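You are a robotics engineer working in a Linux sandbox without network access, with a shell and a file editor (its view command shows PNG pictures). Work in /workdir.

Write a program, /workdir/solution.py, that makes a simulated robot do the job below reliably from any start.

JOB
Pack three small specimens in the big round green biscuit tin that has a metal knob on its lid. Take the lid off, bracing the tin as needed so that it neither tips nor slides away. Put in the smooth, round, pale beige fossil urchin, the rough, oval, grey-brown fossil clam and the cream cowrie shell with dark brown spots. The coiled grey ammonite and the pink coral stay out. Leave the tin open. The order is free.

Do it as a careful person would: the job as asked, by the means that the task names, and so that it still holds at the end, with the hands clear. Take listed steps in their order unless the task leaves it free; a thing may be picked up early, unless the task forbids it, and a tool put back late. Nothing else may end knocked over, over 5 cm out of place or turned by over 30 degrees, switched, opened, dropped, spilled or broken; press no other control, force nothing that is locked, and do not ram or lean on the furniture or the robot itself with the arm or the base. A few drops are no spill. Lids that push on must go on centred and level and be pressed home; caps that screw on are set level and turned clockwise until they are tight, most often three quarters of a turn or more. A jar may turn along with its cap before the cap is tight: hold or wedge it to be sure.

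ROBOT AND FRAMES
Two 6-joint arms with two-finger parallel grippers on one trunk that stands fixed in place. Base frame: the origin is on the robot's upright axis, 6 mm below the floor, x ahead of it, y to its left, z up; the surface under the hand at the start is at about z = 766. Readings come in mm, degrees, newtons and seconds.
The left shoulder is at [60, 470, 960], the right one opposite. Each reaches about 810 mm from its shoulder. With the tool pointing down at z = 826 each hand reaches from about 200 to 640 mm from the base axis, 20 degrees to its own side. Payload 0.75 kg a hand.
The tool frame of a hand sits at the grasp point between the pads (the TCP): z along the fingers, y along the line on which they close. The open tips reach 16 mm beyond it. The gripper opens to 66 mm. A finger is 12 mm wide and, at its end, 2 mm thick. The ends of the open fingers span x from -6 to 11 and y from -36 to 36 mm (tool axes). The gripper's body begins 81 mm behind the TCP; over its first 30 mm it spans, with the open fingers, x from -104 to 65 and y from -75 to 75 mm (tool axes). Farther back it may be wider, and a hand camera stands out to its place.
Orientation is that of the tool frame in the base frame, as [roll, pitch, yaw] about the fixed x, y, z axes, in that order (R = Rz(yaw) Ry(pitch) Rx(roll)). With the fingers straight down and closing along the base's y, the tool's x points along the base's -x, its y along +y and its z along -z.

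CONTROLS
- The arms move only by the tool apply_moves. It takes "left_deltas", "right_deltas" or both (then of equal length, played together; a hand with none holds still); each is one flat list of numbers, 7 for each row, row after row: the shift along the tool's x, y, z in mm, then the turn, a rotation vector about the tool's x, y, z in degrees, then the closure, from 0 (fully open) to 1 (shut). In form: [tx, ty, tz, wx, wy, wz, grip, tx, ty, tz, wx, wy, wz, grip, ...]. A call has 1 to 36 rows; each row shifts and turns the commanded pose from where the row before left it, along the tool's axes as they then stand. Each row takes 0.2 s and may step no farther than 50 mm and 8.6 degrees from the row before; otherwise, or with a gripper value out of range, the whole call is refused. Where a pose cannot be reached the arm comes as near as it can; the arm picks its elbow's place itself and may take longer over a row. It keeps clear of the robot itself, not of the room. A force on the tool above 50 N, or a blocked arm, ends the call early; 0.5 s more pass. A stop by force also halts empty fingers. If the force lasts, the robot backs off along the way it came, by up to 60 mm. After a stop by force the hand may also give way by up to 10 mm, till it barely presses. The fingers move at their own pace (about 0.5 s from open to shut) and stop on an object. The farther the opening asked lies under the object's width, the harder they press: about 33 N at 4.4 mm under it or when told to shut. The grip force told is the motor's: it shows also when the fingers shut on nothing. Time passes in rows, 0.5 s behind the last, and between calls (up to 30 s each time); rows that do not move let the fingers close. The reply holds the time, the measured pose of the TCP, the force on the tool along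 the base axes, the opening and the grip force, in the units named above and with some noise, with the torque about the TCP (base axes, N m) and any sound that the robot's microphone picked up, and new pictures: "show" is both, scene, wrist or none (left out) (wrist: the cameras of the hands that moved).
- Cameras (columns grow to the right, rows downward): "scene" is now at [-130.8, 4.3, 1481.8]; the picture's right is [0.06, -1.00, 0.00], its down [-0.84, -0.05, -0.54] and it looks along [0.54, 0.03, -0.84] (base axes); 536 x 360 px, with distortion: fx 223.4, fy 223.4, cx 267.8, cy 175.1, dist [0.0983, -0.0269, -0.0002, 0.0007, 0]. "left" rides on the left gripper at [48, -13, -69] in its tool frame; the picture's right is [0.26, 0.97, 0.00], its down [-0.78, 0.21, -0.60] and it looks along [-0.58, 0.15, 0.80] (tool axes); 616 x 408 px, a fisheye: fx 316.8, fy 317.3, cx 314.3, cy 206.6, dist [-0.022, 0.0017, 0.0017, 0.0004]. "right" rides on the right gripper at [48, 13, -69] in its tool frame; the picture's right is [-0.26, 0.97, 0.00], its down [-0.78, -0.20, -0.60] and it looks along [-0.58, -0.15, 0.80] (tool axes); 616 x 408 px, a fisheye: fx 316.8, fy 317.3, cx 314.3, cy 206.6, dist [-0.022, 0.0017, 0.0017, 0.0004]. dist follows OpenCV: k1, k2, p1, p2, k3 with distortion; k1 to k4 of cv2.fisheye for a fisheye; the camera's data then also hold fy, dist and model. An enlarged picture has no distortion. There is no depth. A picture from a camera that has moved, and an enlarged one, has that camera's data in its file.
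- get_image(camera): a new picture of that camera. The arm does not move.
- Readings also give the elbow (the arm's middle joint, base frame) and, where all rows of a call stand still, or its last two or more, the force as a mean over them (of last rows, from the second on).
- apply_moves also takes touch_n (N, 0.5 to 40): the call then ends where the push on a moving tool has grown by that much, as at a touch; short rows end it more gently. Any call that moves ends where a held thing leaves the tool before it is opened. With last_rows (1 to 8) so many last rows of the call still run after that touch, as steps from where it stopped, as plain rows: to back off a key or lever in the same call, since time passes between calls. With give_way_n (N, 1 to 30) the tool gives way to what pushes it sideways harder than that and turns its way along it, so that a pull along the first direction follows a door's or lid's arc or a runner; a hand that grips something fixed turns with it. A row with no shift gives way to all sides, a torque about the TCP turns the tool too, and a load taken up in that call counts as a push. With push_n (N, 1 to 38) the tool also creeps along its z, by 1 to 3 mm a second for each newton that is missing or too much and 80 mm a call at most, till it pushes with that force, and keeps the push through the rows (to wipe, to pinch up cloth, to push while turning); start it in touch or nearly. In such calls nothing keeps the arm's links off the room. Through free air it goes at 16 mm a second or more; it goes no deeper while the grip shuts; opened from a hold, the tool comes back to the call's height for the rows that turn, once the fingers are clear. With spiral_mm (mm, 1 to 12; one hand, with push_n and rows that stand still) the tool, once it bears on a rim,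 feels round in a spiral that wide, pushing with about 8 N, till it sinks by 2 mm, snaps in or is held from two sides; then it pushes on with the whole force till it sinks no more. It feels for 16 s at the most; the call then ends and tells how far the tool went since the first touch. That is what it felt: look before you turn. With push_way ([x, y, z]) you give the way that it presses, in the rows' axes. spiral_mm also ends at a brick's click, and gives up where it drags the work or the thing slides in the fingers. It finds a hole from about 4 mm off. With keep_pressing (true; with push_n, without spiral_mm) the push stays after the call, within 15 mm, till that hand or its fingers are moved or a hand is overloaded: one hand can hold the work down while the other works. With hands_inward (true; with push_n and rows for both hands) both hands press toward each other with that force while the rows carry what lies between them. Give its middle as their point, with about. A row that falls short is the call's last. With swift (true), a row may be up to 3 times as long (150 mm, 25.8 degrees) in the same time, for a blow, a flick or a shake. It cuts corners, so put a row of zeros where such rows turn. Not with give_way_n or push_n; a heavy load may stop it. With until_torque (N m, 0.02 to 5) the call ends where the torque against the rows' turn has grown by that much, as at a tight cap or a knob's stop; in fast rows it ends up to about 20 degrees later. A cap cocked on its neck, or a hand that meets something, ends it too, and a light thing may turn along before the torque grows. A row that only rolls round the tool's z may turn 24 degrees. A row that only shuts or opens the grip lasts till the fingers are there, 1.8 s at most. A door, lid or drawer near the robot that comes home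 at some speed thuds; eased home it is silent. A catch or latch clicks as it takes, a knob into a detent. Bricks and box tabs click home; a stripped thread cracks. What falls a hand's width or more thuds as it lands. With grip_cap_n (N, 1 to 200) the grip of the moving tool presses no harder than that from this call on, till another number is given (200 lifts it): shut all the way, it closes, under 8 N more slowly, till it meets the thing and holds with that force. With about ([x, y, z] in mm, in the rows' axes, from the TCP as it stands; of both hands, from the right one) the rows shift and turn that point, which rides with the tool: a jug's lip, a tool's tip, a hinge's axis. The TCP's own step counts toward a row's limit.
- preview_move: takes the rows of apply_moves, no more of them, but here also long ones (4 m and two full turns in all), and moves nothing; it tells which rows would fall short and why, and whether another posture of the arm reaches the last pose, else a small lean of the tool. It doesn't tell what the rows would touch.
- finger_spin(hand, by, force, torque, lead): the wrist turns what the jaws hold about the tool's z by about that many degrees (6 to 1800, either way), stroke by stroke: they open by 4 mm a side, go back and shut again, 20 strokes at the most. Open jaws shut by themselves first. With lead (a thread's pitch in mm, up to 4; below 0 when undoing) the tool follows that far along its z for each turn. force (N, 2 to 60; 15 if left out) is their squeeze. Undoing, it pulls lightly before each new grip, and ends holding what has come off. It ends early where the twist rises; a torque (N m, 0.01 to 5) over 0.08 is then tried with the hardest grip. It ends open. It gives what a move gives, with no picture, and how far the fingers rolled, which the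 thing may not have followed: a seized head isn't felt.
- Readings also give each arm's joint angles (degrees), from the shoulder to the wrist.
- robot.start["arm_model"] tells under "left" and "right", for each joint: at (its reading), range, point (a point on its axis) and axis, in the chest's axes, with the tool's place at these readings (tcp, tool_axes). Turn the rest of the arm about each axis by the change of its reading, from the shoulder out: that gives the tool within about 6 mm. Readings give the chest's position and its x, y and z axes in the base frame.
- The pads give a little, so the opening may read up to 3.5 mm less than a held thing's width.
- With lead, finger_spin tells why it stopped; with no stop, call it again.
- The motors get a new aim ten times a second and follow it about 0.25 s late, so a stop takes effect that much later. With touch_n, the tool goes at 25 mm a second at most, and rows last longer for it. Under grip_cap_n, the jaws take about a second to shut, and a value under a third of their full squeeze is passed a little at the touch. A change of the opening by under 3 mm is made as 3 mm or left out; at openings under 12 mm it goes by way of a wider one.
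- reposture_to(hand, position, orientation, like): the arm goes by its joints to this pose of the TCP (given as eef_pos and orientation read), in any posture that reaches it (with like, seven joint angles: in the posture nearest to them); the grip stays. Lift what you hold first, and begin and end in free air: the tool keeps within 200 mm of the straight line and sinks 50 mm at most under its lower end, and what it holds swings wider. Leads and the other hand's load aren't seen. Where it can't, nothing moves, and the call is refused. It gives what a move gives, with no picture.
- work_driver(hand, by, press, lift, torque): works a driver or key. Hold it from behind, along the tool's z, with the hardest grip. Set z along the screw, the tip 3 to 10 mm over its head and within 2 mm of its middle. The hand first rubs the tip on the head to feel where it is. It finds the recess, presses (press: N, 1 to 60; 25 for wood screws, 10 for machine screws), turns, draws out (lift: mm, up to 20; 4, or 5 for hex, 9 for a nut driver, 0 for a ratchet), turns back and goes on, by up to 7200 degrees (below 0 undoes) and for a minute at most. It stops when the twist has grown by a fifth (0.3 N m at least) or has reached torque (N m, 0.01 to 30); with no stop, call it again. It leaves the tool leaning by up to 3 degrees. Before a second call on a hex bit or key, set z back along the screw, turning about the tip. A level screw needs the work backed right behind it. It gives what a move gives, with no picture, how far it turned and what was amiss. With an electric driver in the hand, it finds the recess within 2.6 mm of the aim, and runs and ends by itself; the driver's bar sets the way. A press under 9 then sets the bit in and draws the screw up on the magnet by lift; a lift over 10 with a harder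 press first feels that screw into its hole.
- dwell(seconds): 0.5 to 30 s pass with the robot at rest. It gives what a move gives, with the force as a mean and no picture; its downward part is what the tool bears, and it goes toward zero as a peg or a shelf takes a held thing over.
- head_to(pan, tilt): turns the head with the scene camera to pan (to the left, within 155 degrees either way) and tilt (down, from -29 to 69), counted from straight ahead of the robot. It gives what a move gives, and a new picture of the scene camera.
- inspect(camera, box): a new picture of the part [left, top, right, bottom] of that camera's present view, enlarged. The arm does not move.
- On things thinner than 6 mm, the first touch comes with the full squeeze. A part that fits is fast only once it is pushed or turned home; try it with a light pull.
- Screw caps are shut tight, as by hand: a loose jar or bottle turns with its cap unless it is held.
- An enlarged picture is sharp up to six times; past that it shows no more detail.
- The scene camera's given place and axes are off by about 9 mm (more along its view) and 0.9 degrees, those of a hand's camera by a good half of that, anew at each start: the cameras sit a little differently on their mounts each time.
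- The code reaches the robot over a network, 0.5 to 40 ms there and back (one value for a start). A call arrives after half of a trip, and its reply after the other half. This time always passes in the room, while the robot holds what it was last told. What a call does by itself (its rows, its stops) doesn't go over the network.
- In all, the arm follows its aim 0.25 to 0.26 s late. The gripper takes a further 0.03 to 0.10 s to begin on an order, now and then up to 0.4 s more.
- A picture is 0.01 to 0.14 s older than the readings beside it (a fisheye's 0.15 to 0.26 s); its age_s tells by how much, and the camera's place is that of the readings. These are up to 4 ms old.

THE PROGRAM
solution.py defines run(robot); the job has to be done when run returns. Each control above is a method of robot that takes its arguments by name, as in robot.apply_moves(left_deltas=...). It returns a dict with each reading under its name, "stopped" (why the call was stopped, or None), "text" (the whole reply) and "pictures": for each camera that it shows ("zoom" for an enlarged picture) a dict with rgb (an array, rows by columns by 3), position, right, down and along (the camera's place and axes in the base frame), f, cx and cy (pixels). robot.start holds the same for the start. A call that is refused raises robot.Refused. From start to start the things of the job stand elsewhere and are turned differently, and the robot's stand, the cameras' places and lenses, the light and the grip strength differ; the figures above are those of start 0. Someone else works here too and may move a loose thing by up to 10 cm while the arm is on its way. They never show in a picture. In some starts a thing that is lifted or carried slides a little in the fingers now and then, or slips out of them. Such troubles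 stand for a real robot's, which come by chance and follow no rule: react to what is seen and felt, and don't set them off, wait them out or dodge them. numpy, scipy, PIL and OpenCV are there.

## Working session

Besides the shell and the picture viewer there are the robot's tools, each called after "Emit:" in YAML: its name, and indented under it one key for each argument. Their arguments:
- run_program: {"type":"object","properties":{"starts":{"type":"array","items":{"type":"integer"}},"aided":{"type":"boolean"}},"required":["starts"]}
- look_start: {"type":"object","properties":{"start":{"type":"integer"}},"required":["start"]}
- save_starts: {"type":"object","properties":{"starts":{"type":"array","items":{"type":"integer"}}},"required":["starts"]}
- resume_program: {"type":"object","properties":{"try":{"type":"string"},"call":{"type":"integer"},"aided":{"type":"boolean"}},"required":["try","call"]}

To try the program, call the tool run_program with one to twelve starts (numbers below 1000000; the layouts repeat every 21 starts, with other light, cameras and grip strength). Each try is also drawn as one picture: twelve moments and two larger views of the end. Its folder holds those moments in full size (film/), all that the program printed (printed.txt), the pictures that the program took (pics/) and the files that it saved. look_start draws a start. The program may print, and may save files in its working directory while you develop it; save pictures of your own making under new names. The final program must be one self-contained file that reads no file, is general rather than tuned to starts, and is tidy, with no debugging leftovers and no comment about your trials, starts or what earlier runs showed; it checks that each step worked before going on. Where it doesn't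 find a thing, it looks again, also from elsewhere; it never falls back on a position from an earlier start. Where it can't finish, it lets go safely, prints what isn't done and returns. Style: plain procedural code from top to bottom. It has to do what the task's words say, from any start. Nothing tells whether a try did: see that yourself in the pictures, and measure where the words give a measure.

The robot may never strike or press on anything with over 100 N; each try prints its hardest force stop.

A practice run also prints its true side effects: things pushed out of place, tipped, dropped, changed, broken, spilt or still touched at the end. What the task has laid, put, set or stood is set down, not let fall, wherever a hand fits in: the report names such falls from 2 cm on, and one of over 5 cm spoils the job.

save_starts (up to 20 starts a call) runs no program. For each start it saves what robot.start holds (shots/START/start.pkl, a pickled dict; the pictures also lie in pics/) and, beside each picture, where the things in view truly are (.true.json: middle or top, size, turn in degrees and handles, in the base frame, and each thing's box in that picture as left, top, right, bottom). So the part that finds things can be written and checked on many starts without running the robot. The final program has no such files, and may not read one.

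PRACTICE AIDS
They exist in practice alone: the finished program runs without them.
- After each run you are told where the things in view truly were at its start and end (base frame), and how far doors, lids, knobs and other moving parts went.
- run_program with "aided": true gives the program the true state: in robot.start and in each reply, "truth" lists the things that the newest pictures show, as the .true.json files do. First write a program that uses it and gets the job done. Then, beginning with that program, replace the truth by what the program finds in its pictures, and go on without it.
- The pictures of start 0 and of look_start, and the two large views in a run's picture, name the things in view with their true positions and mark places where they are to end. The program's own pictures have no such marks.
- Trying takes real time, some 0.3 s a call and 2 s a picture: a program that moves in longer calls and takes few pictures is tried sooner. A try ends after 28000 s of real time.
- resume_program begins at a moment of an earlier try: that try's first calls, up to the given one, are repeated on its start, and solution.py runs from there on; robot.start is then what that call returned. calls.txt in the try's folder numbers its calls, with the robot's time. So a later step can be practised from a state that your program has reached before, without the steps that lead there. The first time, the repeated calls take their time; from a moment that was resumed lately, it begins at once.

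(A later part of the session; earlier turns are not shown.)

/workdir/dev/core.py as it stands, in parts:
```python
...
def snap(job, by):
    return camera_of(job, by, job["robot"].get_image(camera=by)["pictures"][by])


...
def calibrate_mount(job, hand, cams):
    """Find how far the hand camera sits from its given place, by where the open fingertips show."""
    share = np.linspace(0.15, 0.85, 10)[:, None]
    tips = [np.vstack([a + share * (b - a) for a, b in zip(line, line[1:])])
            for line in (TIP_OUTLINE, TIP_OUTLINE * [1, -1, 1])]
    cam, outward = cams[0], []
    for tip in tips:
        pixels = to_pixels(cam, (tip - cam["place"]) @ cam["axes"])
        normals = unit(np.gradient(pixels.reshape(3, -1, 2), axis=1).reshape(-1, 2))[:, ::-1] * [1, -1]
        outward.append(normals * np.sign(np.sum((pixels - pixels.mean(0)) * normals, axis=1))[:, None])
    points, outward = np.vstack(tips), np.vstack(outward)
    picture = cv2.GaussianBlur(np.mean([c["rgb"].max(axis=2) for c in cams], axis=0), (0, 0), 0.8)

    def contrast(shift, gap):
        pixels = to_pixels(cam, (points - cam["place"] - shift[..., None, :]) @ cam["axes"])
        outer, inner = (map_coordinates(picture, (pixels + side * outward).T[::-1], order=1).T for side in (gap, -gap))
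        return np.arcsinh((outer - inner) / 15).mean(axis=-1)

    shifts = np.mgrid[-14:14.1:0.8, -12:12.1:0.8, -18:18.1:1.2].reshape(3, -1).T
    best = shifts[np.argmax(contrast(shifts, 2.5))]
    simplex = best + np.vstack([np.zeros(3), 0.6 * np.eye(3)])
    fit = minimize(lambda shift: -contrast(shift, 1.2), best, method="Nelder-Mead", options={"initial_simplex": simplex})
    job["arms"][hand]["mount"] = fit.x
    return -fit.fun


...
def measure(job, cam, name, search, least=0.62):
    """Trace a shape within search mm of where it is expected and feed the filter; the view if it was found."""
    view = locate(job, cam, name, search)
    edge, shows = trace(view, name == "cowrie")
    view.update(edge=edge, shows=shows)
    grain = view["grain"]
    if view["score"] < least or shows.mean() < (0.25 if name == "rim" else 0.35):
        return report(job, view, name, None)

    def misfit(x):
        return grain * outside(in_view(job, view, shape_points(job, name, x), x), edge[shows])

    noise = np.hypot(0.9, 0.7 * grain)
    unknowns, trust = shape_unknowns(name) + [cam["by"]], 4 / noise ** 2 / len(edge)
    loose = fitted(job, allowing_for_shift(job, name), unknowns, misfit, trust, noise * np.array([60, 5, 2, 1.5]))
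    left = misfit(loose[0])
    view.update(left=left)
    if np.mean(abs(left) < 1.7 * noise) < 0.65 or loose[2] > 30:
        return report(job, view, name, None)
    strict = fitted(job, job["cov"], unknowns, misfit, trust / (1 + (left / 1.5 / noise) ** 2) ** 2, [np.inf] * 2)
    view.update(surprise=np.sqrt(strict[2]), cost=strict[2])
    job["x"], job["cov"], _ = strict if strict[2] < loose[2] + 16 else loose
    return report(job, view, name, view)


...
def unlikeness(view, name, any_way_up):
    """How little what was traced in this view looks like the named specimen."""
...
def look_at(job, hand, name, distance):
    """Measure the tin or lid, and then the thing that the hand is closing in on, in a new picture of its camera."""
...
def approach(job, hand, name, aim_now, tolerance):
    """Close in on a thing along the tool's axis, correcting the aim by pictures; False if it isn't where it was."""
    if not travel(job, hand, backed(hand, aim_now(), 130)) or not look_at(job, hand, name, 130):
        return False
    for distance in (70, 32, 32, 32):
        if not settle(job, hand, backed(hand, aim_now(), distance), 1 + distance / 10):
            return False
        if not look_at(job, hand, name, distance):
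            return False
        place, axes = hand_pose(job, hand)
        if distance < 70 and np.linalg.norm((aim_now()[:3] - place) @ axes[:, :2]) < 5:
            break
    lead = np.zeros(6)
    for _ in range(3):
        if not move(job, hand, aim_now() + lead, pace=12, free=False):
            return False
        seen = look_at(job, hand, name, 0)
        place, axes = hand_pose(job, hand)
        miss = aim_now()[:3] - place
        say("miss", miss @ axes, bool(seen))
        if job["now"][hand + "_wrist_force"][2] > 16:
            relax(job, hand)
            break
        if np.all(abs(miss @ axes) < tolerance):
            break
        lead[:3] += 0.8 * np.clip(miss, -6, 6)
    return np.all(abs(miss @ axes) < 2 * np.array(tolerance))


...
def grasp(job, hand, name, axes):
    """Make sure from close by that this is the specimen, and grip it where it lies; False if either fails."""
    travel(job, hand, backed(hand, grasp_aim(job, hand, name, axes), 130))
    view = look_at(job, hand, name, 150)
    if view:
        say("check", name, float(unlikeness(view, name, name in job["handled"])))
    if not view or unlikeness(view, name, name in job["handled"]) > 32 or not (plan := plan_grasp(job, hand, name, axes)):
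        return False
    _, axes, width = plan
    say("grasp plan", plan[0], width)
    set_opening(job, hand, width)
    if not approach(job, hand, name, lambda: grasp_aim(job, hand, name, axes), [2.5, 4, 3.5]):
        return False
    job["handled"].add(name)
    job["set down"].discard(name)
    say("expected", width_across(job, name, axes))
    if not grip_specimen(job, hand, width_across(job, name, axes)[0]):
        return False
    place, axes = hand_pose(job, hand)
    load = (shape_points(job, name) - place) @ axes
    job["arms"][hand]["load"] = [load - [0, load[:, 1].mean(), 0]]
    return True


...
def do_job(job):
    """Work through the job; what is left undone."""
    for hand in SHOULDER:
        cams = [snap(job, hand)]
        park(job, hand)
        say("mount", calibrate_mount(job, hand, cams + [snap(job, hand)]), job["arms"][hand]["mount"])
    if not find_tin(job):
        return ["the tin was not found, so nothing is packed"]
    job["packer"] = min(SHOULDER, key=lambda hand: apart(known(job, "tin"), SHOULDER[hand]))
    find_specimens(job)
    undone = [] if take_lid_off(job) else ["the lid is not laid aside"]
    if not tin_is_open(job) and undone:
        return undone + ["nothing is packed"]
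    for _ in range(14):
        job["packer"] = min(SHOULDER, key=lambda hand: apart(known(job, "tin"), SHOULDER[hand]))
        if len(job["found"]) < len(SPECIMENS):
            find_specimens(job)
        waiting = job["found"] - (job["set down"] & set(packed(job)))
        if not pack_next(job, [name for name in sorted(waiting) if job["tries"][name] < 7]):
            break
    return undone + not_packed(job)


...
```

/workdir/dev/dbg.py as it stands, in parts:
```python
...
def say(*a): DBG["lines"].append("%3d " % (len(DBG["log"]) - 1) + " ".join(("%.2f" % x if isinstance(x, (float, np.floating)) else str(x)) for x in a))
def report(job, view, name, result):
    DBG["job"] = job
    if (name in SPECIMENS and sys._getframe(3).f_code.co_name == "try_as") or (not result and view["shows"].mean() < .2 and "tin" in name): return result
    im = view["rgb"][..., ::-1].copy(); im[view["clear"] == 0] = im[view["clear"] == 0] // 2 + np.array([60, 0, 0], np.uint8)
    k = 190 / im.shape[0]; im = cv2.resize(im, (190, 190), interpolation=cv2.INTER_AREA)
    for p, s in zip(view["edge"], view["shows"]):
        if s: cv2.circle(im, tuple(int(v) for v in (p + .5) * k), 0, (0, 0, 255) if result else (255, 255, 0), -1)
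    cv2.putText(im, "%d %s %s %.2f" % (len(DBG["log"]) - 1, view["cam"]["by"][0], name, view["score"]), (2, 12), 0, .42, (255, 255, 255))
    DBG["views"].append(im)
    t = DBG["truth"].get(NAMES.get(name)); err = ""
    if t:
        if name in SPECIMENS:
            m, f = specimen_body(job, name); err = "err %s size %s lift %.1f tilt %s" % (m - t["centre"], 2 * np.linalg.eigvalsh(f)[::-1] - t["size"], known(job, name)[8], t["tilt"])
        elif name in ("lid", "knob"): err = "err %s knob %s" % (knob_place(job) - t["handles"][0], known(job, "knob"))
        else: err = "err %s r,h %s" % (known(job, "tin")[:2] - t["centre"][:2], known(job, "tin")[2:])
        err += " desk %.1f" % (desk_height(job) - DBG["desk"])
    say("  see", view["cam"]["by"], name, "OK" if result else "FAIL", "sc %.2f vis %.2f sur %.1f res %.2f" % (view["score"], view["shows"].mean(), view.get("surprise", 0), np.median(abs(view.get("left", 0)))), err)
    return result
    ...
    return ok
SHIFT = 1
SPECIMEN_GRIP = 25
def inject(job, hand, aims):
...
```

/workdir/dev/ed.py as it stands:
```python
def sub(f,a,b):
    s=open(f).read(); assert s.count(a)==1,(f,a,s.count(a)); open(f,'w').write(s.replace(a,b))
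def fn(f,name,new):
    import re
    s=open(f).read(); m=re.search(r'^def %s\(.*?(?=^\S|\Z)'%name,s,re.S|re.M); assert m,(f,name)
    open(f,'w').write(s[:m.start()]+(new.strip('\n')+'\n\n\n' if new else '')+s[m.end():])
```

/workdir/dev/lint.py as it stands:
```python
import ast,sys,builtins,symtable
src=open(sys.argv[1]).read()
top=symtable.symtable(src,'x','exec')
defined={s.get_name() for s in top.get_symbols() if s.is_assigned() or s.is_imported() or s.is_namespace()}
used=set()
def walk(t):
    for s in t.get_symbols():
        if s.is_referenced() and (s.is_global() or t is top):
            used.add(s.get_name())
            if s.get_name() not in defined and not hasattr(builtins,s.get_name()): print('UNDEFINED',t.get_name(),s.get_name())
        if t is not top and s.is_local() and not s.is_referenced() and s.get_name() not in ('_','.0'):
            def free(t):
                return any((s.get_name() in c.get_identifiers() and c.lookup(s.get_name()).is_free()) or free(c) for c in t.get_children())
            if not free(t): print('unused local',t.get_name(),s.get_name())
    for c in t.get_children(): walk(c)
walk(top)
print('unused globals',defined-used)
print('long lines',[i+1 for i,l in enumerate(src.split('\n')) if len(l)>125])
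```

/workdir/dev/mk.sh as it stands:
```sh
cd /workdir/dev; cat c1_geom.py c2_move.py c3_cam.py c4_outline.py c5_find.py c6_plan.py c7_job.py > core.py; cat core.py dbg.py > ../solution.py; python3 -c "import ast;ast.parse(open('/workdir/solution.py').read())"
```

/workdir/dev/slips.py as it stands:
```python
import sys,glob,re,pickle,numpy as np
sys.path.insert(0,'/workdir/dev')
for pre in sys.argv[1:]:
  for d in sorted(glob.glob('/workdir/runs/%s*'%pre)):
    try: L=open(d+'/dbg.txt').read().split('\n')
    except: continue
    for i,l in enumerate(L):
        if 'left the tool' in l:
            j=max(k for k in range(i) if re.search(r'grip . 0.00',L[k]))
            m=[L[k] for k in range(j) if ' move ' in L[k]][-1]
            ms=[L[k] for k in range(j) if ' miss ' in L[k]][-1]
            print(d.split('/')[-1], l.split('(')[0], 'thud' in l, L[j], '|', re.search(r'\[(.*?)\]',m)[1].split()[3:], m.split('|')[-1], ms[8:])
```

```bash
cd /workdir; python3 dev/summ.py 020 | cut -c1-250; python3 dev/slips.py 020 | cut -c1-200; for r in 019 020; do for s in 36 38 41 43; do echo $r $s; awk '/grip . 0.00/{print prev; print; f=1; next} f&&/ move /{print; f=0} / move /{prev=$0}' runs/${r}_start$s/dbg.txt | sed 's/.* g /  g /' | grep -v lid | paste -sd' ' | cut -c1-700; done; done
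```

```text
020_start36 chk ur6 cl10 ur6 ur4 co23 co10 | over 3.25 -2.58 1.90 0.04 | 18:SHIFT lid -23.7 -64.1 39:pop 80:left | lid  [464.4 370. 17.1 -0.1 -0.1] | rel li:0/0 l:1/22 ur:1/12 sh:0/2 sh:3/6 | F 39@115 | nmiss 6 The urchin slipped out of the fingers.
Done.
020_start38 chk ur8 co9 cl4 ur3 | over -1.74 -3.49 -5.37 | 30:pop 64:left 108:SHIFT between -17.2 50.3 | lid  [ 334.1 -753.8 16.7 -0.4 -0.1] | rel li:0/0 sh:3/6 l:3/3 ur:4/0 | F 34@24 | nmiss 5 The urchin slipped out of the fingers.
Done.
020_start41 chk ur11 cl9 co8 co9 | over 3.67 1.83 0.00 0.12 | 22:SHIFT lid  50.6 -66. 44:pop | lid  [ 358.4 -320.7 12.5 1.3 1.2] | rel li:0/0 ur:-1/18 l:1/10 sh:0/0 sh:3/2 | F 33@33 | nmiss 5 Done.
020_start43 chk cl18 co14 cl15 ur12 ur9 ur8 | over 2.96 3.01 0.94 -2.05 | 30:pop 102:SHIFT between -61.1 15. 178:left | lid  [420.1 425.1 16.8 0.4 -0.5] | rel li:0/0 sh:-3/37 l:-1/22 ur:-1/3 ur:3/9 | F 36@98 | nmiss 6 The urchin slipped out of the fi
Done.
020_start36  80 !! stopped in row 5  False  78 grip r 0.00 -> 41.10 22.90 | ['12.', '-7.', '-29.']  urchin [ 3. -6.  4.] foot 0 tilt 0  [ 0.9 -0.8 -0. ] True
020_start38  64 !! stopped in row 10  True  62 grip r 0.00 -> 41.70 24.00 | ['0.', '0.', '-12.']  urchin [1. 2. 4.] foot 0 tilt 0  [-0.5  0.2 -0.9] True
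020_start43 178 !! stopped in row 6  False 176 grip l 0.00 -> 43.70 22.40 | ['12.', '8.', '33.']  urchin [-2. -3.  5.] foot 0 tilt 0  [-2.1 -0.8 -1.1] True
019 36
 30 grip l 0.00 -> 20.30 22.70   g 65.90 | urchin [ 3. -9.  5.] foot 0 tilt 0  69 grip r 0.00 -> 41.40 11.50   g 0.00    g 65.80 | l clam [10.  1.  9.] foot 0 tilt 0  92 grip r 0.00 -> 46.20 11.50   g 45.80 | l clam [ 7. -4.  6.] foot 86 tilt 24   g 65.80 | urchin [ 6. -8.  6.] foot -12 tilt 69 128 grip r 0.00 -> 39.50 10.90   g 39.50 | urchin [ 8. -6.  5.] foot 80 tilt 71   g 65.90 |  shell [3. 5. 7.] foot 0 tilt 0 161 grip l 0.00 -> 39.40 11.00   g 38.70 |  shell [5. 2. 7.] foot 90 tilt 3   g 61.00 |  shell [ 2. -7. 13.] foot 0 tilt 0 190 grip r 0.00 -> 37.40 11.20   g 37.40 |  shell [-1. -4. 11.] foot 93 tilt 11
019 38
 28 grip r 0.00 -> 20.10 28.30   g 66.00 | urchin [ 1. -1.  3.] foot 0 tilt 0  62 grip r 0.00 -> 41.70 11.00   g 41.70 | urchin [-0. -2. -1.] foot 86 tilt 20   g 62.10 |  shell [ 2. -4. 11.] foot 0 tilt 0  97 grip r 0.00 -> 34.50 10.70   g 0.00    g 66.00 | l clam [ 5. -1.  8.] foot 0 tilt 0 120 grip r 0.00 -> 47.40 10.80   g 47.40 | l clam [ 4. -4.  2.] foot 95 tilt 9   g 59.40 |  shell [ 2. -4.  8.] foot -5 tilt 167 171 grip r 0.00 -> 33.60 10.90   g 33.60 |  shell [ 2. -6.  4.] foot 93 tilt 167
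019 41
 31 grip r 0.00 -> 19.80 33.00   g 65.70 | urchin [1. 1. 1.] foot 0 tilt 0  65 grip r 0.00 -> 41.80 9.90   g 0.00    g 66.10 | l clam [ 3. -4.  8.] foot 0 tilt 0  90 grip r 0.00 -> 46.00 9.80   g 46.00 | l clam [ 2. -1.  8.] foot 101 tilt 1   g 65.70 | urchin [ 5. -2.  4.] foot 0 tilt 0 123 grip r 0.00 -> 39.50 10.10   g 38.80 | urchin [ 3. -2. -0.] foot 94 tilt 11   g 61.90 |  shell [-0.  4.  5.] foot 0 tilt 0 156 grip l 0.00 -> 38.00 9.40   g 38.00 |  shell [-3.  5.  1.] foot 93 tilt 0   g 61.90 |  shell [-0.  1.  9.] foot 0 tilt 0 186 grip r 0.00 -> 38.80 9.90   g 38.80 |  shell [1. 1. 7.] foot 95 tilt 9
019 43
 28 grip l 0.00 -> 19.60 33.20   g 65.90 | l clam [-5. -1. 11.] foot 0 tilt 0  64 grip l 0.00 -> 45.90 9.60   g 0.00    g 62.20 |  shell [-0. -0.  8.] foot 0 tilt 0  88 grip l 0.00 -> 37.70 10.10   g 37.70 |  shell [ 8. -8.  3.] foot 82 tilt 38   g 65.90 | l clam [-1. -1. 11.] foot 0 tilt 0 124 grip l 0.00 -> 45.50 10.20   g 45.50 | l clam [ 1. -5.  8.] foot 87 tilt 33   g 65.90 | l clam [ 1. -7.  9.] foot -3 tilt 174 169 grip l 0.00 -> 45.50 9.60   g 45.50 | l clam [ 0. -7.  5.] foot 88 tilt 171   g 65.90 | l clam [ 5.  1. 11.] foot -3 tilt 174 202 grip r 0.00 -> 45.50 9.70   g 45.10 | l clam [ 8. -1. 10.] foot 82 tilt 168   g 65.90 | l clam [4. 0. 8.] foot -7 tilt 164 257 grip r 0.00 -> 42
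020 36
 37 grip l 0.00 -> 20.30 22.80   g 65.90 | urchin [ 3. -6.  4.] foot 0 tilt 0  78 grip r 0.00 -> 41.10 22.90   g 0.00    g 65.90 | l clam [7. 1. 6.] foot 0 tilt 0 101 grip r 0.00 -> 46.10 23.10   g 46.10 | l clam [ 5. -1.  4.] foot 95 tilt 23   g 65.90 | urchin [ 7. -2.  8.] foot 0 tilt 0 149 grip r 0.00 -> 44.20 23.10   g 44.20 | urchin [ 6. -1.  6.] foot 92 tilt 14   g 65.90 |  shell [3. 5. 4.] foot 0 tilt 0 184 grip l 0.00 -> 39.00 22.40   g 38.60 |  shell [7. 5. 4.] foot 93 tilt 2   g 62.10 |  shell [ 4. -4. 10.] foot 0 tilt 0 214 grip r 0.00 -> 37.00 23.30   g 37.00 |  shell [ 3. -4.  9.] foot 88 tilt 17
020 38
 28 grip r 0.00 -> 20.10 28.30   g 66.00 | urchin [1. 2. 4.] foot 0 tilt 0  62 grip r 0.00 -> 41.70 24.00   g 0.00    g 60.60 |  shell [ 2. -4.  6.] foot 0 tilt 0  85 grip r 0.00 -> 35.10 24.80   g 35.10 |  shell [ 2. -4.  4.] foot 97 tilt 11   g 65.70 | l clam [ 4. -1.  6.] foot 0 tilt 0 119 grip r 0.00 -> 47.10 24.80   g 47.10 | l clam [4. 0. 3.] foot 96 tilt 7   g 66.00 | urchin [ 7. -3.  4.] foot 0 tilt 0 152 grip r 0.00 -> 42.00 24.00   g 42.00 | urchin [ 6. -4.  2.] foot 101 tilt 1
020 41
 42 grip r 0.00 -> 19.80 33.00   g 65.70 | urchin [ 2. -0.  2.] foot 0 tilt 0  76 grip r 0.00 -> 41.40 22.60   g 41.40 | urchin [ 3. -2. -0.] foot 85 tilt 20   g 66.10 | l clam [ 2. -2.  6.] foot 0 tilt 0 108 grip r 0.00 -> 45.20 22.40   g 45.20 | l clam [ 5. -1.  6.] foot 92 tilt 11   g 63.10 |  shell [2. 1. 2.] foot 0 tilt 0 141 grip l 0.00 -> 38.40 23.50   g 38.40 |  shell [2. 1. 2.] foot 91 tilt 0   g 61.90 |  shell [1. 1. 6.] foot 0 tilt 0 172 grip r 0.00 -> 38.40 22.60   g 38.40 |  shell [ 2. -0.  4.] foot 96 tilt 4
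020 43
 28 grip l 0.00 -> 19.60 33.20   g 61.80 |  shell [-2.  3.  7.] foot 0 tilt 0  81 grip l 0.00 -> 37.00 22.40   g 37.00 |  shell [-3. -5.  4.] foot 84 tilt 38   g 65.90 | l clam [ 3. -7. 10.] foot 0 tilt 0 113 grip l 0.00 -> 52.50 22.60   g 50.70 | l clam [-1. -6. 13.] foot 85 tilt 22   g 65.90 | urchin [ 6. -4.  4.] foot 0 tilt 0 145 grip r 0.00 -> 41.40 22.60   g 41.10 | urchin [ 9. -3.  5.] foot 92 tilt 2   g 65.90 | urchin [-2. -3.  5.] foot 0 tilt 0 176 grip l 0.00 -> 43.70 22.40   g 0.00    g 65.50 | urchin [1. 0. 6.] foot 0 tilt 0 199 grip l 0.00 -> 39.20 22.30   g 39.20 | urchin [ 6. -2.  2.] foot 96 tilt 10
```

```bash
cd /workdir/dev; python3 - <<'E'
from ed import *
sub('dbg.py','SHIFT = 1\nSPECIMEN_GRIP = 25','SHIFT = 0')
sub('dbg.py','view.get("surprise", 0)','view.get("cost", 0) ** .5')
sub('c4_outline.py','view.update(surprise=np.sqrt(strict[2]), cost=strict[2])','view.update(cost=strict[2])')
sub('c7_job.py','''say("mount", calibrate_mount(job, hand, cams + [snap(job, hand)]), job["arms"][hand]["mount"])''','''calibrate_mount(job, hand, cams + [snap(job, hand)])''')
sub('c3_cam.py','''    return -fit.fun
''','''    say("mount", -fit.fun, fit.x)
''')
sub('c7_job.py','''    if view:
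        say("check", name, float(unlikeness(view, name, name in job["handled"])))
''','''    say("check", name, float(unlikeness(view, name, name in job["handled"])) if view else -1.0)
''')
sub('c7_job.py','''seen = look_at(job, hand, name, 0)''','''look_at(job, hand, name, 0)''')
sub('c7_job.py','''say("miss", miss @ axes, bool(seen))''','''say("miss", miss @ axes)''')
E
cat > strip.py <<'E'
import re
s=open('/workdir/dev/core.py').read()
s=re.sub(r'^ *(say|note_room)\(.*\n','',s,flags=re.M)
s=re.sub(r'report\(job, view, name, (\w+)\)',r'\1',s)
s=re.sub(r'\n{4,}','\n\n\n',s).rstrip('\n')+'\n'
open('/workdir/dev/final.py','w').write(s)
E
bash mk.sh; python3 strip.py; python3 lint.py final.py; wc final.py
```

```text
unused local glide mark
unused local looking_at point
unused local looking_at offset
unused local looking_at spin
unused local travel safe
unused local fingers outer
unused local calibrate_mount share
unused local packed job
unused local outline_of count
unused local outline_of marks
unused local edge_maps xx
unused local edge_maps xy
unused local edge_maps yy
unused local edge_maps slopes
unused local edge_maps disc
unused local knob_aim knob
unused local knob_aim lid_axes
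unused local pull_lid_free rock
unused globals {'run'}
long lines []
 1531  9409 72837 final.py
```

Emit:
run_program:
  starts: [42,44,45,46,47,48,49,50,51,53]
  aided: true

```text
start 42: the program ran to its end; ended at 259 s after 165 calls; force stops 0; side effects: none; picture: runs/021_start42/film.png
truly, at the start (base frame, mm): round tin middle [519.0, 79.0, 808.0], turned -86.0 degrees; fossil urchin middle [316.0, 35.0, 781.0], turned 70.0 degrees; fossil clam middle [305.0, 154.0, 777.0], turned 62.0 degrees; cowrie shell middle [287.0, 233.0, 779.0], turned 28.0 degrees; lid middle [519.0, 79.0, 854.0], turned -86.0 degrees; pink coral middle [627.0, -96.0, 792.0], turned -56.0 degrees; right table drawer middle [465.0, 206.0, 676.0], slid to 0.0 (shut 0.0, open 290.0); specimen dish middle [626.0, -94.0, 781.0], turned -86.0 degrees; ink pad middle [639.0, 323.0, 772.0], turned -77.0 degrees
truly, at the end (base frame, mm): round tin middle [514.0, 79.0, 808.0], turned -86.0 degrees; fossil urchin middle [561.0, 43.0, 785.0], turned 88.0 degrees; fossil clam middle [496.0, 49.0, 781.0], turned 60.0 degrees; cowrie shell middle [520.0, 102.0, 783.0], turned -70.0 degrees; door bolt middle [413.0, -364.0, 1039.0], slid to 0.0 (shut 0.0, open 18.0); lid middle [447.0, 352.0, 783.0], turned -63.0 degrees
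truly, parts that move: right table drawer slides from 0 (shut) to 290 (open) mm: 0 at the start, 0 to 0 on the way, 0 at the end; door bolt slides from 0 (shut) to 18 (open) mm: 0 at the start, 0 to 0 on the way, 0 at the end; specimen scale tare button slides from 0 (shut) to 2 (open) mm: -0 at the start, -0 to -0 on the way, -0 at the end; ink pad lid turns from 0 (shut) to 172 (open) degrees: 153.8 at the start, 153.8 to 153.8 on the way, 153.8 at the end
Done.

start 44: the program ran to its end; ended at 249 s after 153 calls; force stops 0; side effects: none; picture: runs/021_start44/film.png
truly, at the start (base frame, mm): round tin middle [525.0, 87.0, 800.0], turned -84.0 degrees; fossil urchin middle [291.0, 45.0, 774.0], turned 161.0 degrees; fossil clam middle [375.0, 132.0, 770.0], turned 70.0 degrees; cowrie shell middle [381.0, 290.0, 770.0], turned 3.0 degrees; lid middle [525.0, 87.0, 846.0], turned -84.0 degrees; door bolt middle [425.0, -405.0, 1030.0], slid to 0.0 (shut 0.0, open 18.0)
truly, at the end (base frame, mm): round tin middle [524.0, 89.0, 800.0], turned -85.0 degrees; fossil urchin middle [559.0, 108.0, 778.0], turned -93.0 degrees; fossil clam middle [508.0, 77.0, 774.0], turned 43.0 degrees; cowrie shell middle [563.0, 44.0, 774.0], turned -43.0 degrees; door bolt middle [425.0, -405.0, 1030.0], slid to 0.0 (shut 0.0, open 18.0)
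truly, parts that move: door bolt slides from 0 (shut) to 18 (open) mm: 0 at the start, 0 to 0 on the way, 0 at the end; right table drawer slides from 0 (shut) to 290 (open) mm: 0 at the start, 0 to 0 on the way, 0 at the end; specimen scale tare button slides from 0 (shut) to 2 (open) mm: -0 at the start, -0 to -0 on the way, -0 at the end; ink pad lid turns from 0 (shut) to 172 (open) degrees: 155.6 at the start, 155.6 to 155.6 on the way, 155.6 at the end
Done.

start 45: the program ran to its end; ended at 249 s after 167 calls; force stops 0; side effects: none; picture: runs/021_start45/film.png
truly, at the start (base frame, mm): round tin middle [543.0, 84.0, 812.0], turned -86.0 degrees; fossil urchin middle [373.0, -69.0, 786.0], turned 169.0 degrees; fossil clam middle [317.0, 67.0, 782.0], turned 133.0 degrees; cowrie shell middle [392.0, 189.0, 783.0], turned -11.0 degrees; lid middle [543.0, 84.0, 858.0], turned -86.0 degrees; pink coral middle [650.0, -92.0, 796.0], turned -56.0 degrees; specimen dish middle [649.0, -90.0, 785.0], turned -86.0 degrees
truly, at the end (base frame, mm): round tin middle [543.0, 84.0, 812.0], turned -86.0 degrees; fossil urchin middle [590.0, 48.0, 790.0], turned 153.0 degrees; fossil clam middle [553.0, 112.0, 786.0], turned 80.0 degrees; cowrie shell middle [501.0, 82.0, 787.0], turned -14.0 degrees; door bolt middle [426.0, -404.0, 1042.0], slid to 0.0 (shut 0.0, open 18.0); lid middle [459.0, 369.0, 786.0], turned -62.0 degrees
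truly, parts that move: door bolt slides from 0 (shut) to 18 (open) mm: 0 at the start, 0 to 0 on the way, 0 at the end; right table drawer slides from 0 (shut) to 290 (open) mm: 0 at the start, 0 to 0 on the way, 0 at the end; specimen scale tare button slides from 0 (shut) to 2 (open) mm: -0 at the start, -0 to -0 on the way, -0 at the end; ink pad lid turns from 0 (shut) to 172 (open) degrees: 172 at the start, 172 to 172 on the way, 172 at the end
Done.

start 46: the program ran to its end; ended at 261 s after 169 calls; force stops 0; side effects: none; picture: runs/021_start46/film.png
truly, at the start (base frame, mm): round tin middle [490.0, 59.0, 811.0], turned -87.0 degrees; fossil urchin middle [334.0, -109.0, 784.0], turned 14.0 degrees; fossil clam middle [292.0, 54.0, 780.0], turned 22.0 degrees; cowrie shell middle [423.0, 237.0, 781.0], turned -127.0 degrees; lid middle [490.0, 59.0, 856.0], turned -87.0 degrees; door bolt middle [371.0, -429.0, 1041.0], slid to 0.0 (shut 0.0, open 18.0); pink coral middle [596.0, -117.0, 796.0], turned -57.0 degrees; specimen dish middle [595.0, -115.0, 784.0], turned -87.0 degrees
truly, at the end (base frame, mm): round tin middle [487.0, 58.0, 811.0], turned -87.0 degrees; fossil urchin middle [469.0, 79.0, 788.0], turned 53.0 degrees; fossil clam middle [477.0, 32.0, 784.0], turned -131.0 degrees; cowrie shell middle [537.0, 36.0, 785.0], turned 166.0 degrees; door bolt middle [371.0, -429.0, 1041.0], slid to 0.0 (shut 0.0, open 18.0); lid middle [414.0, 426.0, 785.0], turned -50.0 degrees
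truly, parts that move: door bolt slides from 0 (shut) to 18 (open) mm: 0 at the start, 0 to 0 on the way, 0 at the end; specimen scale tare button slides from 0 (shut) to 2 (open) mm: -0 at the start, -0 to -0 on the way, -0 at the end; ink pad lid turns from 0 (shut) to 172 (open) degrees: 152.1 at the start, 152.1 to 152.1 on the way, 152.1 at the end
Done.

start 47: the program ran to its end; ended at 278 s after 177 calls; force stops 0; side effects: none; picture: runs/021_start47/film.png
truly, at the start (base frame, mm): round tin middle [535.0, 99.0, 798.0], turned -84.0 degrees; fossil urchin middle [364.0, -48.0, 771.0], turned 42.0 degrees; fossil clam middle [329.0, 132.0, 767.0], turned -12.0 degrees; cowrie shell middle [475.0, 269.0, 770.0], turned -58.0 degrees; lid middle [535.0, 99.0, 844.0], turned -84.0 degrees; door bolt middle [436.0, -393.0, 1029.0], slid to 0.0 (shut 0.0, open 18.0); ink pad middle [646.0, 346.0, 762.0], turned -75.0 degrees; pink coral middle [648.0, -73.0, 784.0], turned -54.0 degrees; specimen dish middle [648.0, -71.0, 772.0], turned -84.0 degrees; right table drawer middle [477.0, 224.0, 666.0], slid to 0.0 (shut 0.0, open 290.0); ink pad lid middle [719.0, 365.0, 778.0], turned to 161.0 degrees (shut 0.0, open 172.0); rubber stamp middle [552.0, 633.0, 795.0], turned -84.0 degrees; ammonite label card middle [718.0, 484.0, 756.0], turned -95.0 degrees
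truly, at the end (base frame, mm): round tin middle [534.0, 100.0, 798.0], turned -84.0 degrees; fossil urchin middle [512.0, 70.0, 775.0], turned 162.0 degrees; fossil clam middle [525.0, 133.0, 771.0], turned -67.0 degrees; cowrie shell middle [578.0, 68.0, 774.0], turned -42.0 degrees; door bolt middle [436.0, -393.0, 1029.0], slid to 0.0 (shut 0.0, open 18.0); lid middle [467.0, 458.0, 773.0], turned -48.0 degrees
truly, parts that move: door bolt slides from 0 (shut) to 18 (open) mm: 0 at the start, 0 to 0 on the way, 0 at the end; right table drawer slides from 0 (shut) to 290 (open) mm: 0 at the start, 0 to 0 on the way, 0 at the end; ink pad lid turns from 0 (shut) to 172 (open) degrees: 161 at the start, 161 to 161 on the way, 161 at the end; specimen scale tare button slides from 0 (shut) to 2 (open) mm: -0 at the start, -0 to -0 on the way, -0 at the end
The clam slipped out of the fingers.
Done.

start 48: the program ran to its end; ended at 236 s after 151 calls; force stops 0; side effects: none; picture: runs/021_start48/film.png
truly, at the start (base frame, mm): round tin middle [547.0, 62.0, 809.0], turned -88.0 degrees; fossil urchin middle [345.0, 25.0, 782.0], turned 66.0 degrees; fossil clam middle [328.0, 155.0, 778.0], turned 61.0 degrees; cowrie shell middle [453.0, 255.0, 779.0], turned 129.0 degrees; lid middle [547.0, 62.0, 854.0], turned -88.0 degrees; right table drawer middle [498.0, 191.0, 677.0], slid to 0.0 (shut 0.0, open 290.0); ink pad middle [675.0, 301.0, 773.0], turned -79.0 degrees
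truly, at the end (base frame, mm): round tin middle [545.0, 64.0, 809.0], turned -88.0 degrees; fossil urchin middle [581.0, 73.0, 786.0], turned 62.0 degrees; fossil clam middle [521.0, 60.0, 782.0], turned 2.0 degrees; cowrie shell middle [568.0, 19.0, 783.0], turned 167.0 degrees; door bolt middle [413.0, -422.0, 1039.0], slid to 0.0 (shut 0.0, open 18.0)
truly, parts that move: right table drawer slides from 0 (shut) to 290 (open) mm: 0 at the start, 0 to 0 on the way, 0 at the end; door bolt slides from 0 (shut) to 18 (open) mm: 0 at the start, 0 to 0 on the way, 0 at the end; specimen scale tare button slides from 0 (shut) to 2 (open) mm: -0 at the start, -0 to -0 on the way, -0 at the end; ink pad lid turns from 0 (shut) to 172 (open) degrees: 165.2 at the start, 165.2 to 165.2 on the way, 165.2 at the end
Done.

start 49: the program ran to its end; ended at 224 s after 151 calls; force stops 0; side effects: none; picture: runs/021_start49/film.png
truly, at the start (base frame, mm): round tin middle [570.0, 17.0, 802.0], turned -86.0 degrees; fossil urchin middle [427.0, -27.0, 775.0], turned 166.0 degrees; fossil clam middle [347.0, -14.0, 771.0], turned 98.0 degrees; cowrie shell middle [442.0, 164.0, 773.0], turned -83.0 degrees; lid middle [570.0, 17.0, 848.0], turned -86.0 degrees; right table drawer middle [515.0, 143.0, 670.0], slid to 0.0 (shut 0.0, open 290.0); ink pad middle [687.0, 261.0, 766.0], turned -77.0 degrees; pink coral middle [678.0, -158.0, 788.0], turned -56.0 degrees; specimen dish middle [677.0, -156.0, 776.0], turned -86.0 degrees
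truly, at the end (base frame, mm): round tin middle [567.0, 19.0, 802.0], turned -86.0 degrees; fossil urchin middle [619.0, -16.0, 779.0], turned 125.0 degrees; fossil clam middle [608.0, 32.0, 775.0], turned 153.0 degrees; cowrie shell middle [566.0, -33.0, 777.0], turned -50.0 degrees; door bolt middle [457.0, -472.0, 1033.0], slid to 0.0 (shut 0.0, open 18.0)
truly, parts that move: right table drawer slides from 0 (shut) to 290 (open) mm: 0 at the start, 0 to 0 on the way, 0 at the end; door bolt slides from 0 (shut) to 18 (open) mm: 0 at the start, 0 to 0 on the way, 0 at the end; specimen scale tare button slides from 0 (shut) to 2 (open) mm: -0 at the start, -0 to -0 on the way, -0 at the end; ink pad lid turns from 0 (shut) to 172 (open) degrees: 159.1 at the start, 159.1 to 159.1 on the way, 159.1 at the end
Done.

start 50: the program ran to its end; ended at 386 s after 239 calls; force stops 0; side effects: none; picture: runs/021_start50/film.png
truly, at the start (base frame, mm): round tin middle [532.0, -32.0, 808.0], turned -95.0 degrees; fossil urchin middle [484.0, -172.0, 781.0], turned 24.0 degrees; fossil clam middle [482.0, 121.0, 777.0], turned 94.0 degrees; cowrie shell middle [418.0, 215.0, 778.0], turned -179.0 degrees; lid middle [532.0, -32.0, 853.0], turned -95.0 degrees; door bolt middle [342.0, -496.0, 1038.0], slid to 0.0 (shut 0.0, open 18.0)
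truly, at the end (base frame, mm): round tin middle [532.0, -29.0, 808.0], turned -95.0 degrees; fossil urchin middle [590.0, 0.0, 785.0], turned 50.0 degrees; fossil clam middle [531.0, -40.0, 781.0], turned -112.0 degrees; cowrie shell middle [521.0, 27.0, 782.0], turned -123.0 degrees; door bolt middle [342.0, -496.0, 1038.0], slid to 0.0 (shut 0.0, open 18.0)
truly, parts that move: door bolt slides from 0 (shut) to 18 (open) mm: 0 at the start, 0 to 0 on the way, 0 at the end; right table drawer slides from 0 (shut) to 290 (open) mm: 0 at the start, 0 to 0 on the way, 0 at the end; specimen scale tare button slides from 0 (shut) to 2 (open) mm: -0 at the start, -0 to -0 on the way, -0 at the end; ink pad lid turns from 0 (shut) to 172 (open) degrees: 158.5 at the start, 158.5 to 158.5 on the way, 158.5 at the end
Done.

start 51: the program ran to its end; ended at 556 s after 329 calls; force stops 0; side effects: none; picture: runs/021_start51/film.png
truly, at the start (base frame, mm): round tin middle [576.0, 42.0, 808.0], turned -89.0 degrees; fossil urchin middle [499.0, -117.0, 781.0], turned 180.0 degrees; fossil clam middle [389.0, 72.0, 778.0], turned -42.0 degrees; cowrie shell middle [550.0, 255.0, 779.0], turned 104.0 degrees; door bolt middle [438.0, -441.0, 1038.0], slid to 0.0 (shut 0.0, open 18.0); lid middle [576.0, 42.0, 853.0], turned -89.0 degrees
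truly, at the end (base frame, mm): round tin middle [572.0, 44.0, 808.0], turned -89.0 degrees; fossil urchin middle [633.0, 18.0, 785.0], turned -89.0 degrees; fossil clam middle [573.0, -2.0, 782.0], turned -45.0 degrees; cowrie shell middle [550.0, 255.0, 779.0], turned 104.0 degrees; door bolt middle [438.0, -441.0, 1038.0], slid to 0.0 (shut 0.0, open 18.0); lid middle [455.0, 375.0, 782.0], turned -63.0 degrees
truly, parts that move: door bolt slides from 0 (shut) to 18 (open) mm: 0 at the start, 0 to 0 on the way, 0 at the end; right table drawer slides from 0 (shut) to 290 (open) mm: 0 at the start, 0 to 0 on the way, 0 at the end; ink pad lid turns from 0 (shut) to 172 (open) degrees: 164.5 at the start, 164.5 to 164.5 on the way, 164.5 at the end; specimen scale tare button slides from 0 (shut) to 2 (open) mm: -0 at the start, -0 to -0 on the way, -0 at the end
Not done: the cowrie is not in the tin.

start 53: the program ran to its end; ended at 258 s after 160 calls; force stops 0; side effects: fossil urchin was dropped, not set down; fossil urchin was let fall 10 cm into its place; picture: runs/021_start53/film.png
truly, at the start (base frame, mm): round tin middle [718.0, 533.0, 801.0], turned -50.0 degrees; fossil urchin middle [738.0, 364.0, 774.0], turned 12.0 degrees; fossil clam middle [621.0, 397.0, 771.0], turned 146.0 degrees; cowrie shell middle [500.0, 599.0, 772.0], turned 111.0 degrees
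truly, at the end (base frame, mm): round tin middle [716.0, 532.0, 801.0], turned -50.0 degrees; fossil urchin middle [774.0, 560.0, 778.0], turned 16.0 degrees; fossil clam middle [727.0, 541.0, 775.0], turned -143.0 degrees; cowrie shell middle [758.0, 494.0, 776.0], turned 177.0 degrees
truly, parts that move: right table drawer slides from 0 (shut) to 290 (open) mm: 0 at the start, 0 to 0 on the way, 0 at the end; specimen scale tare button slides from 0 (shut) to 2 (open) mm: -0 at the start, -0 to -0 on the way, -0 at the end; ink pad lid turns from 0 (shut) to 172 (open) degrees: 165.7 at the start, 165.7 to 165.7 on the way, 165.7 at the end; door bolt slides from 0 (shut) to 18 (open) mm: 0 at the start, 0 to 0 on the way, 0 at the end
The urchin slipped out of the fingers.
The clam slipped out of the fingers.
Not done: the urchin fell into the tin and was not set down.
```

```bash
cd /workdir; python3 dev/summ.py 021 | cut -c1-260; python3 dev/slips.py 021 | cut -c1-200; grep -E 'choices|cowrie|grasp plan|!!' runs/021_start51/dbg.txt | grep -v change | awk '$1>50' | cut -c1-150 | head -40
```

```text
021_start42 chk ur4 co3 cl5 co4 | over 0.29 -0.53 0.36 | 30:pop | lid  [444. 356.4 16.5 0. -0.5] | rel li:0/0 ur:-1/16 l:3/6 sh:4/7 | F 34@163 | nmiss 4 Done.
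021_start44 chk co7 ur8 cl11 | over -1.48 1.44 -7.93 | 30:pop | lid  [422.3 487. 12.9 -2.1 2.6] | rel li:0/0 sh:3/3 ur:2/7 l:3/2 | F 36@151 | nmiss 4 Done.
021_start45 chk co6 ur7 cl6 co8 | over -1.44 -1.03 4.20 | 30:pop | lid  [452. 376. 17.1 0.5 -0.4] | rel li:0/0 ur:4/0 l:3/6 sh:0/18 | F 42@132 | nmiss 4 Done.
021_start46 chk co6 cl12 ur15 ur10 | over 0.39 -0.20 -5.14 | 30:pop | lid  [415. 421.6 17.3 -0.1 -0.2] | rel li:0/0 sh:2/9 l:3/11 ur:4/2 | F 36@80 | nmiss 5 Done.
021_start47 chk co16 ur17 cl4 cl13 | over -0.58 -1.05 -0.45 | 30:pop 136:left | lid  [471.4 457. 18.1 0.7 -1.1] | rel li:0/0 sh:4/1 ur:3/10 l:-2/166 | F 38@175 | nmiss 6 The clam slipped out of the fingers.
Done.
021_start48 chk co5 ur6 cl5 | over 0.64 -1.79 -4.41 | 32:pop | lid  [513.1 432.4 16.4 0.7 -0.5] | rel li:0/0 sh:2/14 ur:1/12 l:4/2 | F 38@104 | nmiss 4 Done.
021_start49 chk ur8 cl7 co4 | over -2.02 1.84 -4.86 | 31:pop | lid  [498.4 338.3 17.2 0.3 -0.5] | rel li:0/0 ur:-3/26 l:-1/19 sh:3/8 | F 40@112 | nmiss 4 Done.
021_start50 chk ur17 co17 co13 cl22 cl16 cl21 | over -0.20 -0.72 -2.77 0.74 -2.55 | 34:pop | lid  [412.9 391.8 18.4 0.6 0.1] | rel li:0/0 ur:2/10 sh:0/0 sh:0/19 l:0/0 l:1/15 | F 34@155 | nmiss 6 Done.
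021_start51 chk ur6 ur13 cl12 | over -0.98 2.01 3.71 | 60:pop | lid  [477.6 388.4 10. -1.4 1.3] | rel li:0/0 ur:0/0 ur:-1/26 l:0/17 | F 36@165 | nmiss 5 Not done: the cowrie is not in the tin.
021_start53 chk ur6 cl7 co8 cl2 | over 2.15 -1.05 | 30:pop 64:left 88:left | lid  [470.1 774. 15.4 0.8 0. ] | rel li:0/0 sh:-3/40 l:-3/22 | F 33@128 | nmiss 5 Not done: the urchin fell into the tin and was not set down.
021_start47 136 !! stopped in row 9  False 134 grip l 0.00 -> 45.10 11.40 | ['5.', '5.', '43.']  l clam [-1.  4. 11.] foot 0 tilt 0  [-0.7 -1.7 -0.8]
021_start53  64 !! stopped in row 19  False  62 grip l 0.00 -> 42.10 10.20 | ['33.', '12.', '17.']  urchin [-7. 14. 13.] foot 0 tilt 0  [-1.9  0.3  0.4]
021_start53  88 !! stopped in row 6  False  86 grip l 0.00 -> 48.30 9.20 | ['6.', '-4.', '-31.']  l clam [11.  5. 10.] foot 0 tilt 0  [-0.4 -2.4  1.1]
 60 !! None ['heard: pop']
 74 !! repost [ 6.9 -1.8 11. ] 0.80 [14.2, 16.8, 0.0, 130.6, 0.2, 4.1, -0.6] [14.5, 17.1, 0.0, 133.5, 1.0, -4.4, -1.2] []
 79 !! repost [ -8.4   3.1 -18.7] 0.90 [14.6, 12.8, 0.0, 134.3, -4.3, -4.2, 3.4] [14.7, 10.7, 0.0, 131.4, -4.8, 3.7, 3.9] []
 88   looks [ 687.4 -139.8] clam False [('clam', 40), ('cowrie', 54), ('urchin', 83)] False TRUE pink coral 13 tilt 0
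 89   looks [ 464.2 -391.8] clam False [('clam', 19), ('cowrie', 93), ('urchin', 40)] False 
 90   looks [ 723.4 -141.6] cowrie False [('clam', 66), ('cowrie', 31), ('urchin', 127)] False 
 91   looks [548.8 256.2] cowrie False [('clam', 135), ('cowrie', 31), ('urchin', 182)] False TRUE cowrie shell 2 tilt 0
 93   looks [ 502.  -112.8] urchin False [('clam', 53), ('cowrie', 206), ('urchin', 24)] False TRUE fossil urchin 5 tilt 0
 94   looks [392.2  81.6] clam False [('clam', 18), ('cowrie', 147), ('urchin', 53)] False TRUE fossil clam 10 tilt 0
 95   looks [ 653.2 -132.6] clam False [('clam', 47), ('cowrie', 103), ('urchin', 87)] False TRUE pink coral 22 tilt 0
 97   looks [1056.4   74.4] clam False [('clam', 74), ('cowrie', 362), ('urchin', 125)] False 
 98   looks [782.8 263.4] clam False [('clam', 26), ('cowrie', 163), ('urchin', 53)] False 
101   looks [555.8 256.3] cowrie False [('clam', 117), ('cowrie', 21), ('urchin', 169)] False TRUE cowrie shell 6 tilt 0
101   looks [ 680.  -141.5] clam False [('clam', 29), ('cowrie', 102), ('urchin', 49)] False TRUE pink coral 6 tilt 0
101   looks [ 716.  -155.9] clam False [('clam', 28), ('cowrie', 101), ('urchin', 44)] False 
101   looks [782.6  83.5] cowrie False [('cowrie', 119)] True 
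101   looks [764.6 335.5] clam False [('clam', 38), ('cowrie', 217)] False 
101   looks [ 752.  -150.5] cowrie False [('cowrie', 243)] False 
101   looks [782.6 -24.5] cowrie False [('cowrie', 247)] False 
103   looks [401.   83.5] cowrie False [('cowrie', 210)] False TRUE fossil clam 17 tilt 0
103   looks [1050.8   94.3] cowrie False [('cowrie', 247)] False 
103   looks [775.4 265.3] clam False [('clam', 42), ('cowrie', 208), ('urchin', 63)] False 
103   looks [831.2 261.7] clam False [('clam', 49), ('cowrie', 233)] False 
103   looks [766.4 294.1] clam False [('clam', 44), ('cowrie', 200), ('urchin', 72)] False 
105   looks [245.9 124.8] cowrie False [('cowrie', 136)] False 
105   looks [793.1 114. ] cowrie False [('cowrie', 151)] False 
105   looks [751.7 103.2] clam False [('clam', 46), ('cowrie', 190)] True 
107   looks [ 512.3 -118.2] urchin True [('clam', 29), ('cowrie', 219), ('urchin', 17)] False TRUE fossil urchin 13 tilt 0
107   looks [395.3  72.6] clam False [('clam', 14), ('cowrie', 197), ('urchin', 35)] False TRUE fossil clam 6 tilt 0
107   looks [551.9 258. ] cowrie False [('clam', 84), ('cowrie', 31), ('urchin', 135)] False TRUE cowrie shell 4 tilt 0
107   looks [ 656.3 -121.8] clam False [('clam', 33), ('cowrie', 86)] False TRUE pink coral 25 tilt 0
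107   looks [202.7  67.2] urchin False [('cowrie', 120), ('urchin', 64)] False 
107   looks [ 697.7 -147. ] clam False [('clam', 29), ('cowrie', 198), ('urchin', 57)] False TRUE pink coral 24 tilt 0
107   looks [233.3  88.8] cowrie False [('cowrie', 198)] False 
107   looks [ 735.5 -156. ] clam False [('clam', 39), ('cowrie', 234), ('urchin', 60)] False 
107   looks [ 656.3 -163.2] clam False [('clam', 36), ('cowrie', 129), ('urchin', 93)] False 
111   looks [776.9 261.6] clam False [('clam', 29), ('cowrie', 154), ('urchin', 62)] False 
111   looks [767.9 290.4] cowrie False [('cowrie', 179)] False 
111   looks [1054.1   90.6] clam False [('clam', 81), ('cowrie', 318), ('urchin', 82)] False 
113   looks [ 512.2 -116.4] urchin True [('clam', 24), ('cowrie', 208), ('urchin', 12)] False TRUE fossil urchin 13 tilt 0
```

```bash
cd /workdir; grep -vE 'change|see (left|scene) (tin|rim)' runs/021_start53/dbg.txt | awk '$1>50 && $1<72' | cut -c1-170
```

```text
 51 move l t67 [657. 328. 890.  31.  16.  25.] off [-1.   0.2  1.1  0.  -0.2 -0.1] F [ 4. -1.  5.] g 65.90 
 52   see left urchin OK sc 0.78 vis 1.00 sur 1.9 res 0.18 err [ -9.1 -15.    2. ] size [3.2 0.1 0.1] lift 0.0 tilt 0 desk 0.9
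 52 check urchin 6.01
 52 grasp plan 3.64 66.00
 53 grip l 66.00 -> 65.90 0.00
 54 move l t71 [655. 335. 890.  33.  13.  19.] off [-0.9 -0.3 -1.4 -0.1 -0.4 -0.3] F [ 2. -2.  6.] g 65.90 
 55   see left urchin OK sc 0.83 vis 1.00 sur 1.3 res 0.17 err [ -8.4 -14.4   1.8] size [ 3.7 -0.2  0.1] lift 0.0 tilt 0 desk 0.7
 56 move l t73 [689. 342. 840.  33.  12.  18.] off [-1.8  0.7 -4.1 -0.5 -0.6 -0.2] F [-20.   3.   3.] g 65.90 
 57   see left urchin OK sc 0.81 vis 1.00 sur 1.0 res 0.13 err [ -7.8 -14.6   1.5] size [ 4.2 -0.3  0.2] lift 0.0 tilt 0 desk 0.4
 58 move l t75 [711. 346. 809.  33.  12.  18.] off [-1.1 -0.2 -2.9 -0.3 -0.5  0.3] F [-26.   6.   3.] g 65.90 
 59   see left urchin OK sc 0.82 vis 1.00 sur 1.5 res 0.16 err [ -7.8 -14.7   1.4] size [ 4.7 -0.6  0.2] lift 0.0 tilt 0 desk 0.3
 60 move l t77 [729. 349. 783.  33.  12.  17.] off [-1.2 -0.8 -1.7 -0.3 -0.4  0.3] F [-28.   7.   4.] g 65.90 | urchin [-7. 14. 13.] foot 0 tilt 0
 61   see left urchin OK sc 0.85 vis 1.00 sur 1.9 res 0.23 err [ -7.3 -14.9   1. ] size [ 5.  -0.7  0.4] lift 0.0 tilt 0 desk -0.3
 61 miss [-1.9  0.3  0.4]
 61 expected (np.float64(43.68845298707847), np.float64(1.9052153295776295))
 62 grip l 0.00 -> 42.10 10.20
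 63 packing urchin q 9.11 worth 8.69 [54. 18.  0.]
 64 !! stopped in row 19 (left hand): the held thing left the tool; the commanded pose is now the measured one []
 65 move l t92 [768. 540. 881.  44.  15.  29.] off [-0.7 -2.5  9.6 -0.3 -0.5  0.2] F [ 1. -1. -0.] g 0.00 
 66 move l t93 [768. 537. 921.  44.  15.  29.] off [ 2.1 -0.9 16.9  1.8 -0.3  0.1] F [-1. -1. -8.] g 0.00 
 67 grip l 66.00 -> 65.90 0.00
 68 move l t100 [ 329.  338. 1150.    0.    0.    0.] off [-4.7  0.2  4.3  1.9  1.2  0.4] F [ 2. -0. -8.] g 65.90 
 71   looks [620.2 383.8] clam True [('clam', 2), ('cowrie', 142), ('urchin', 16)] False TRUE fossil clam 13 tilt 0
```

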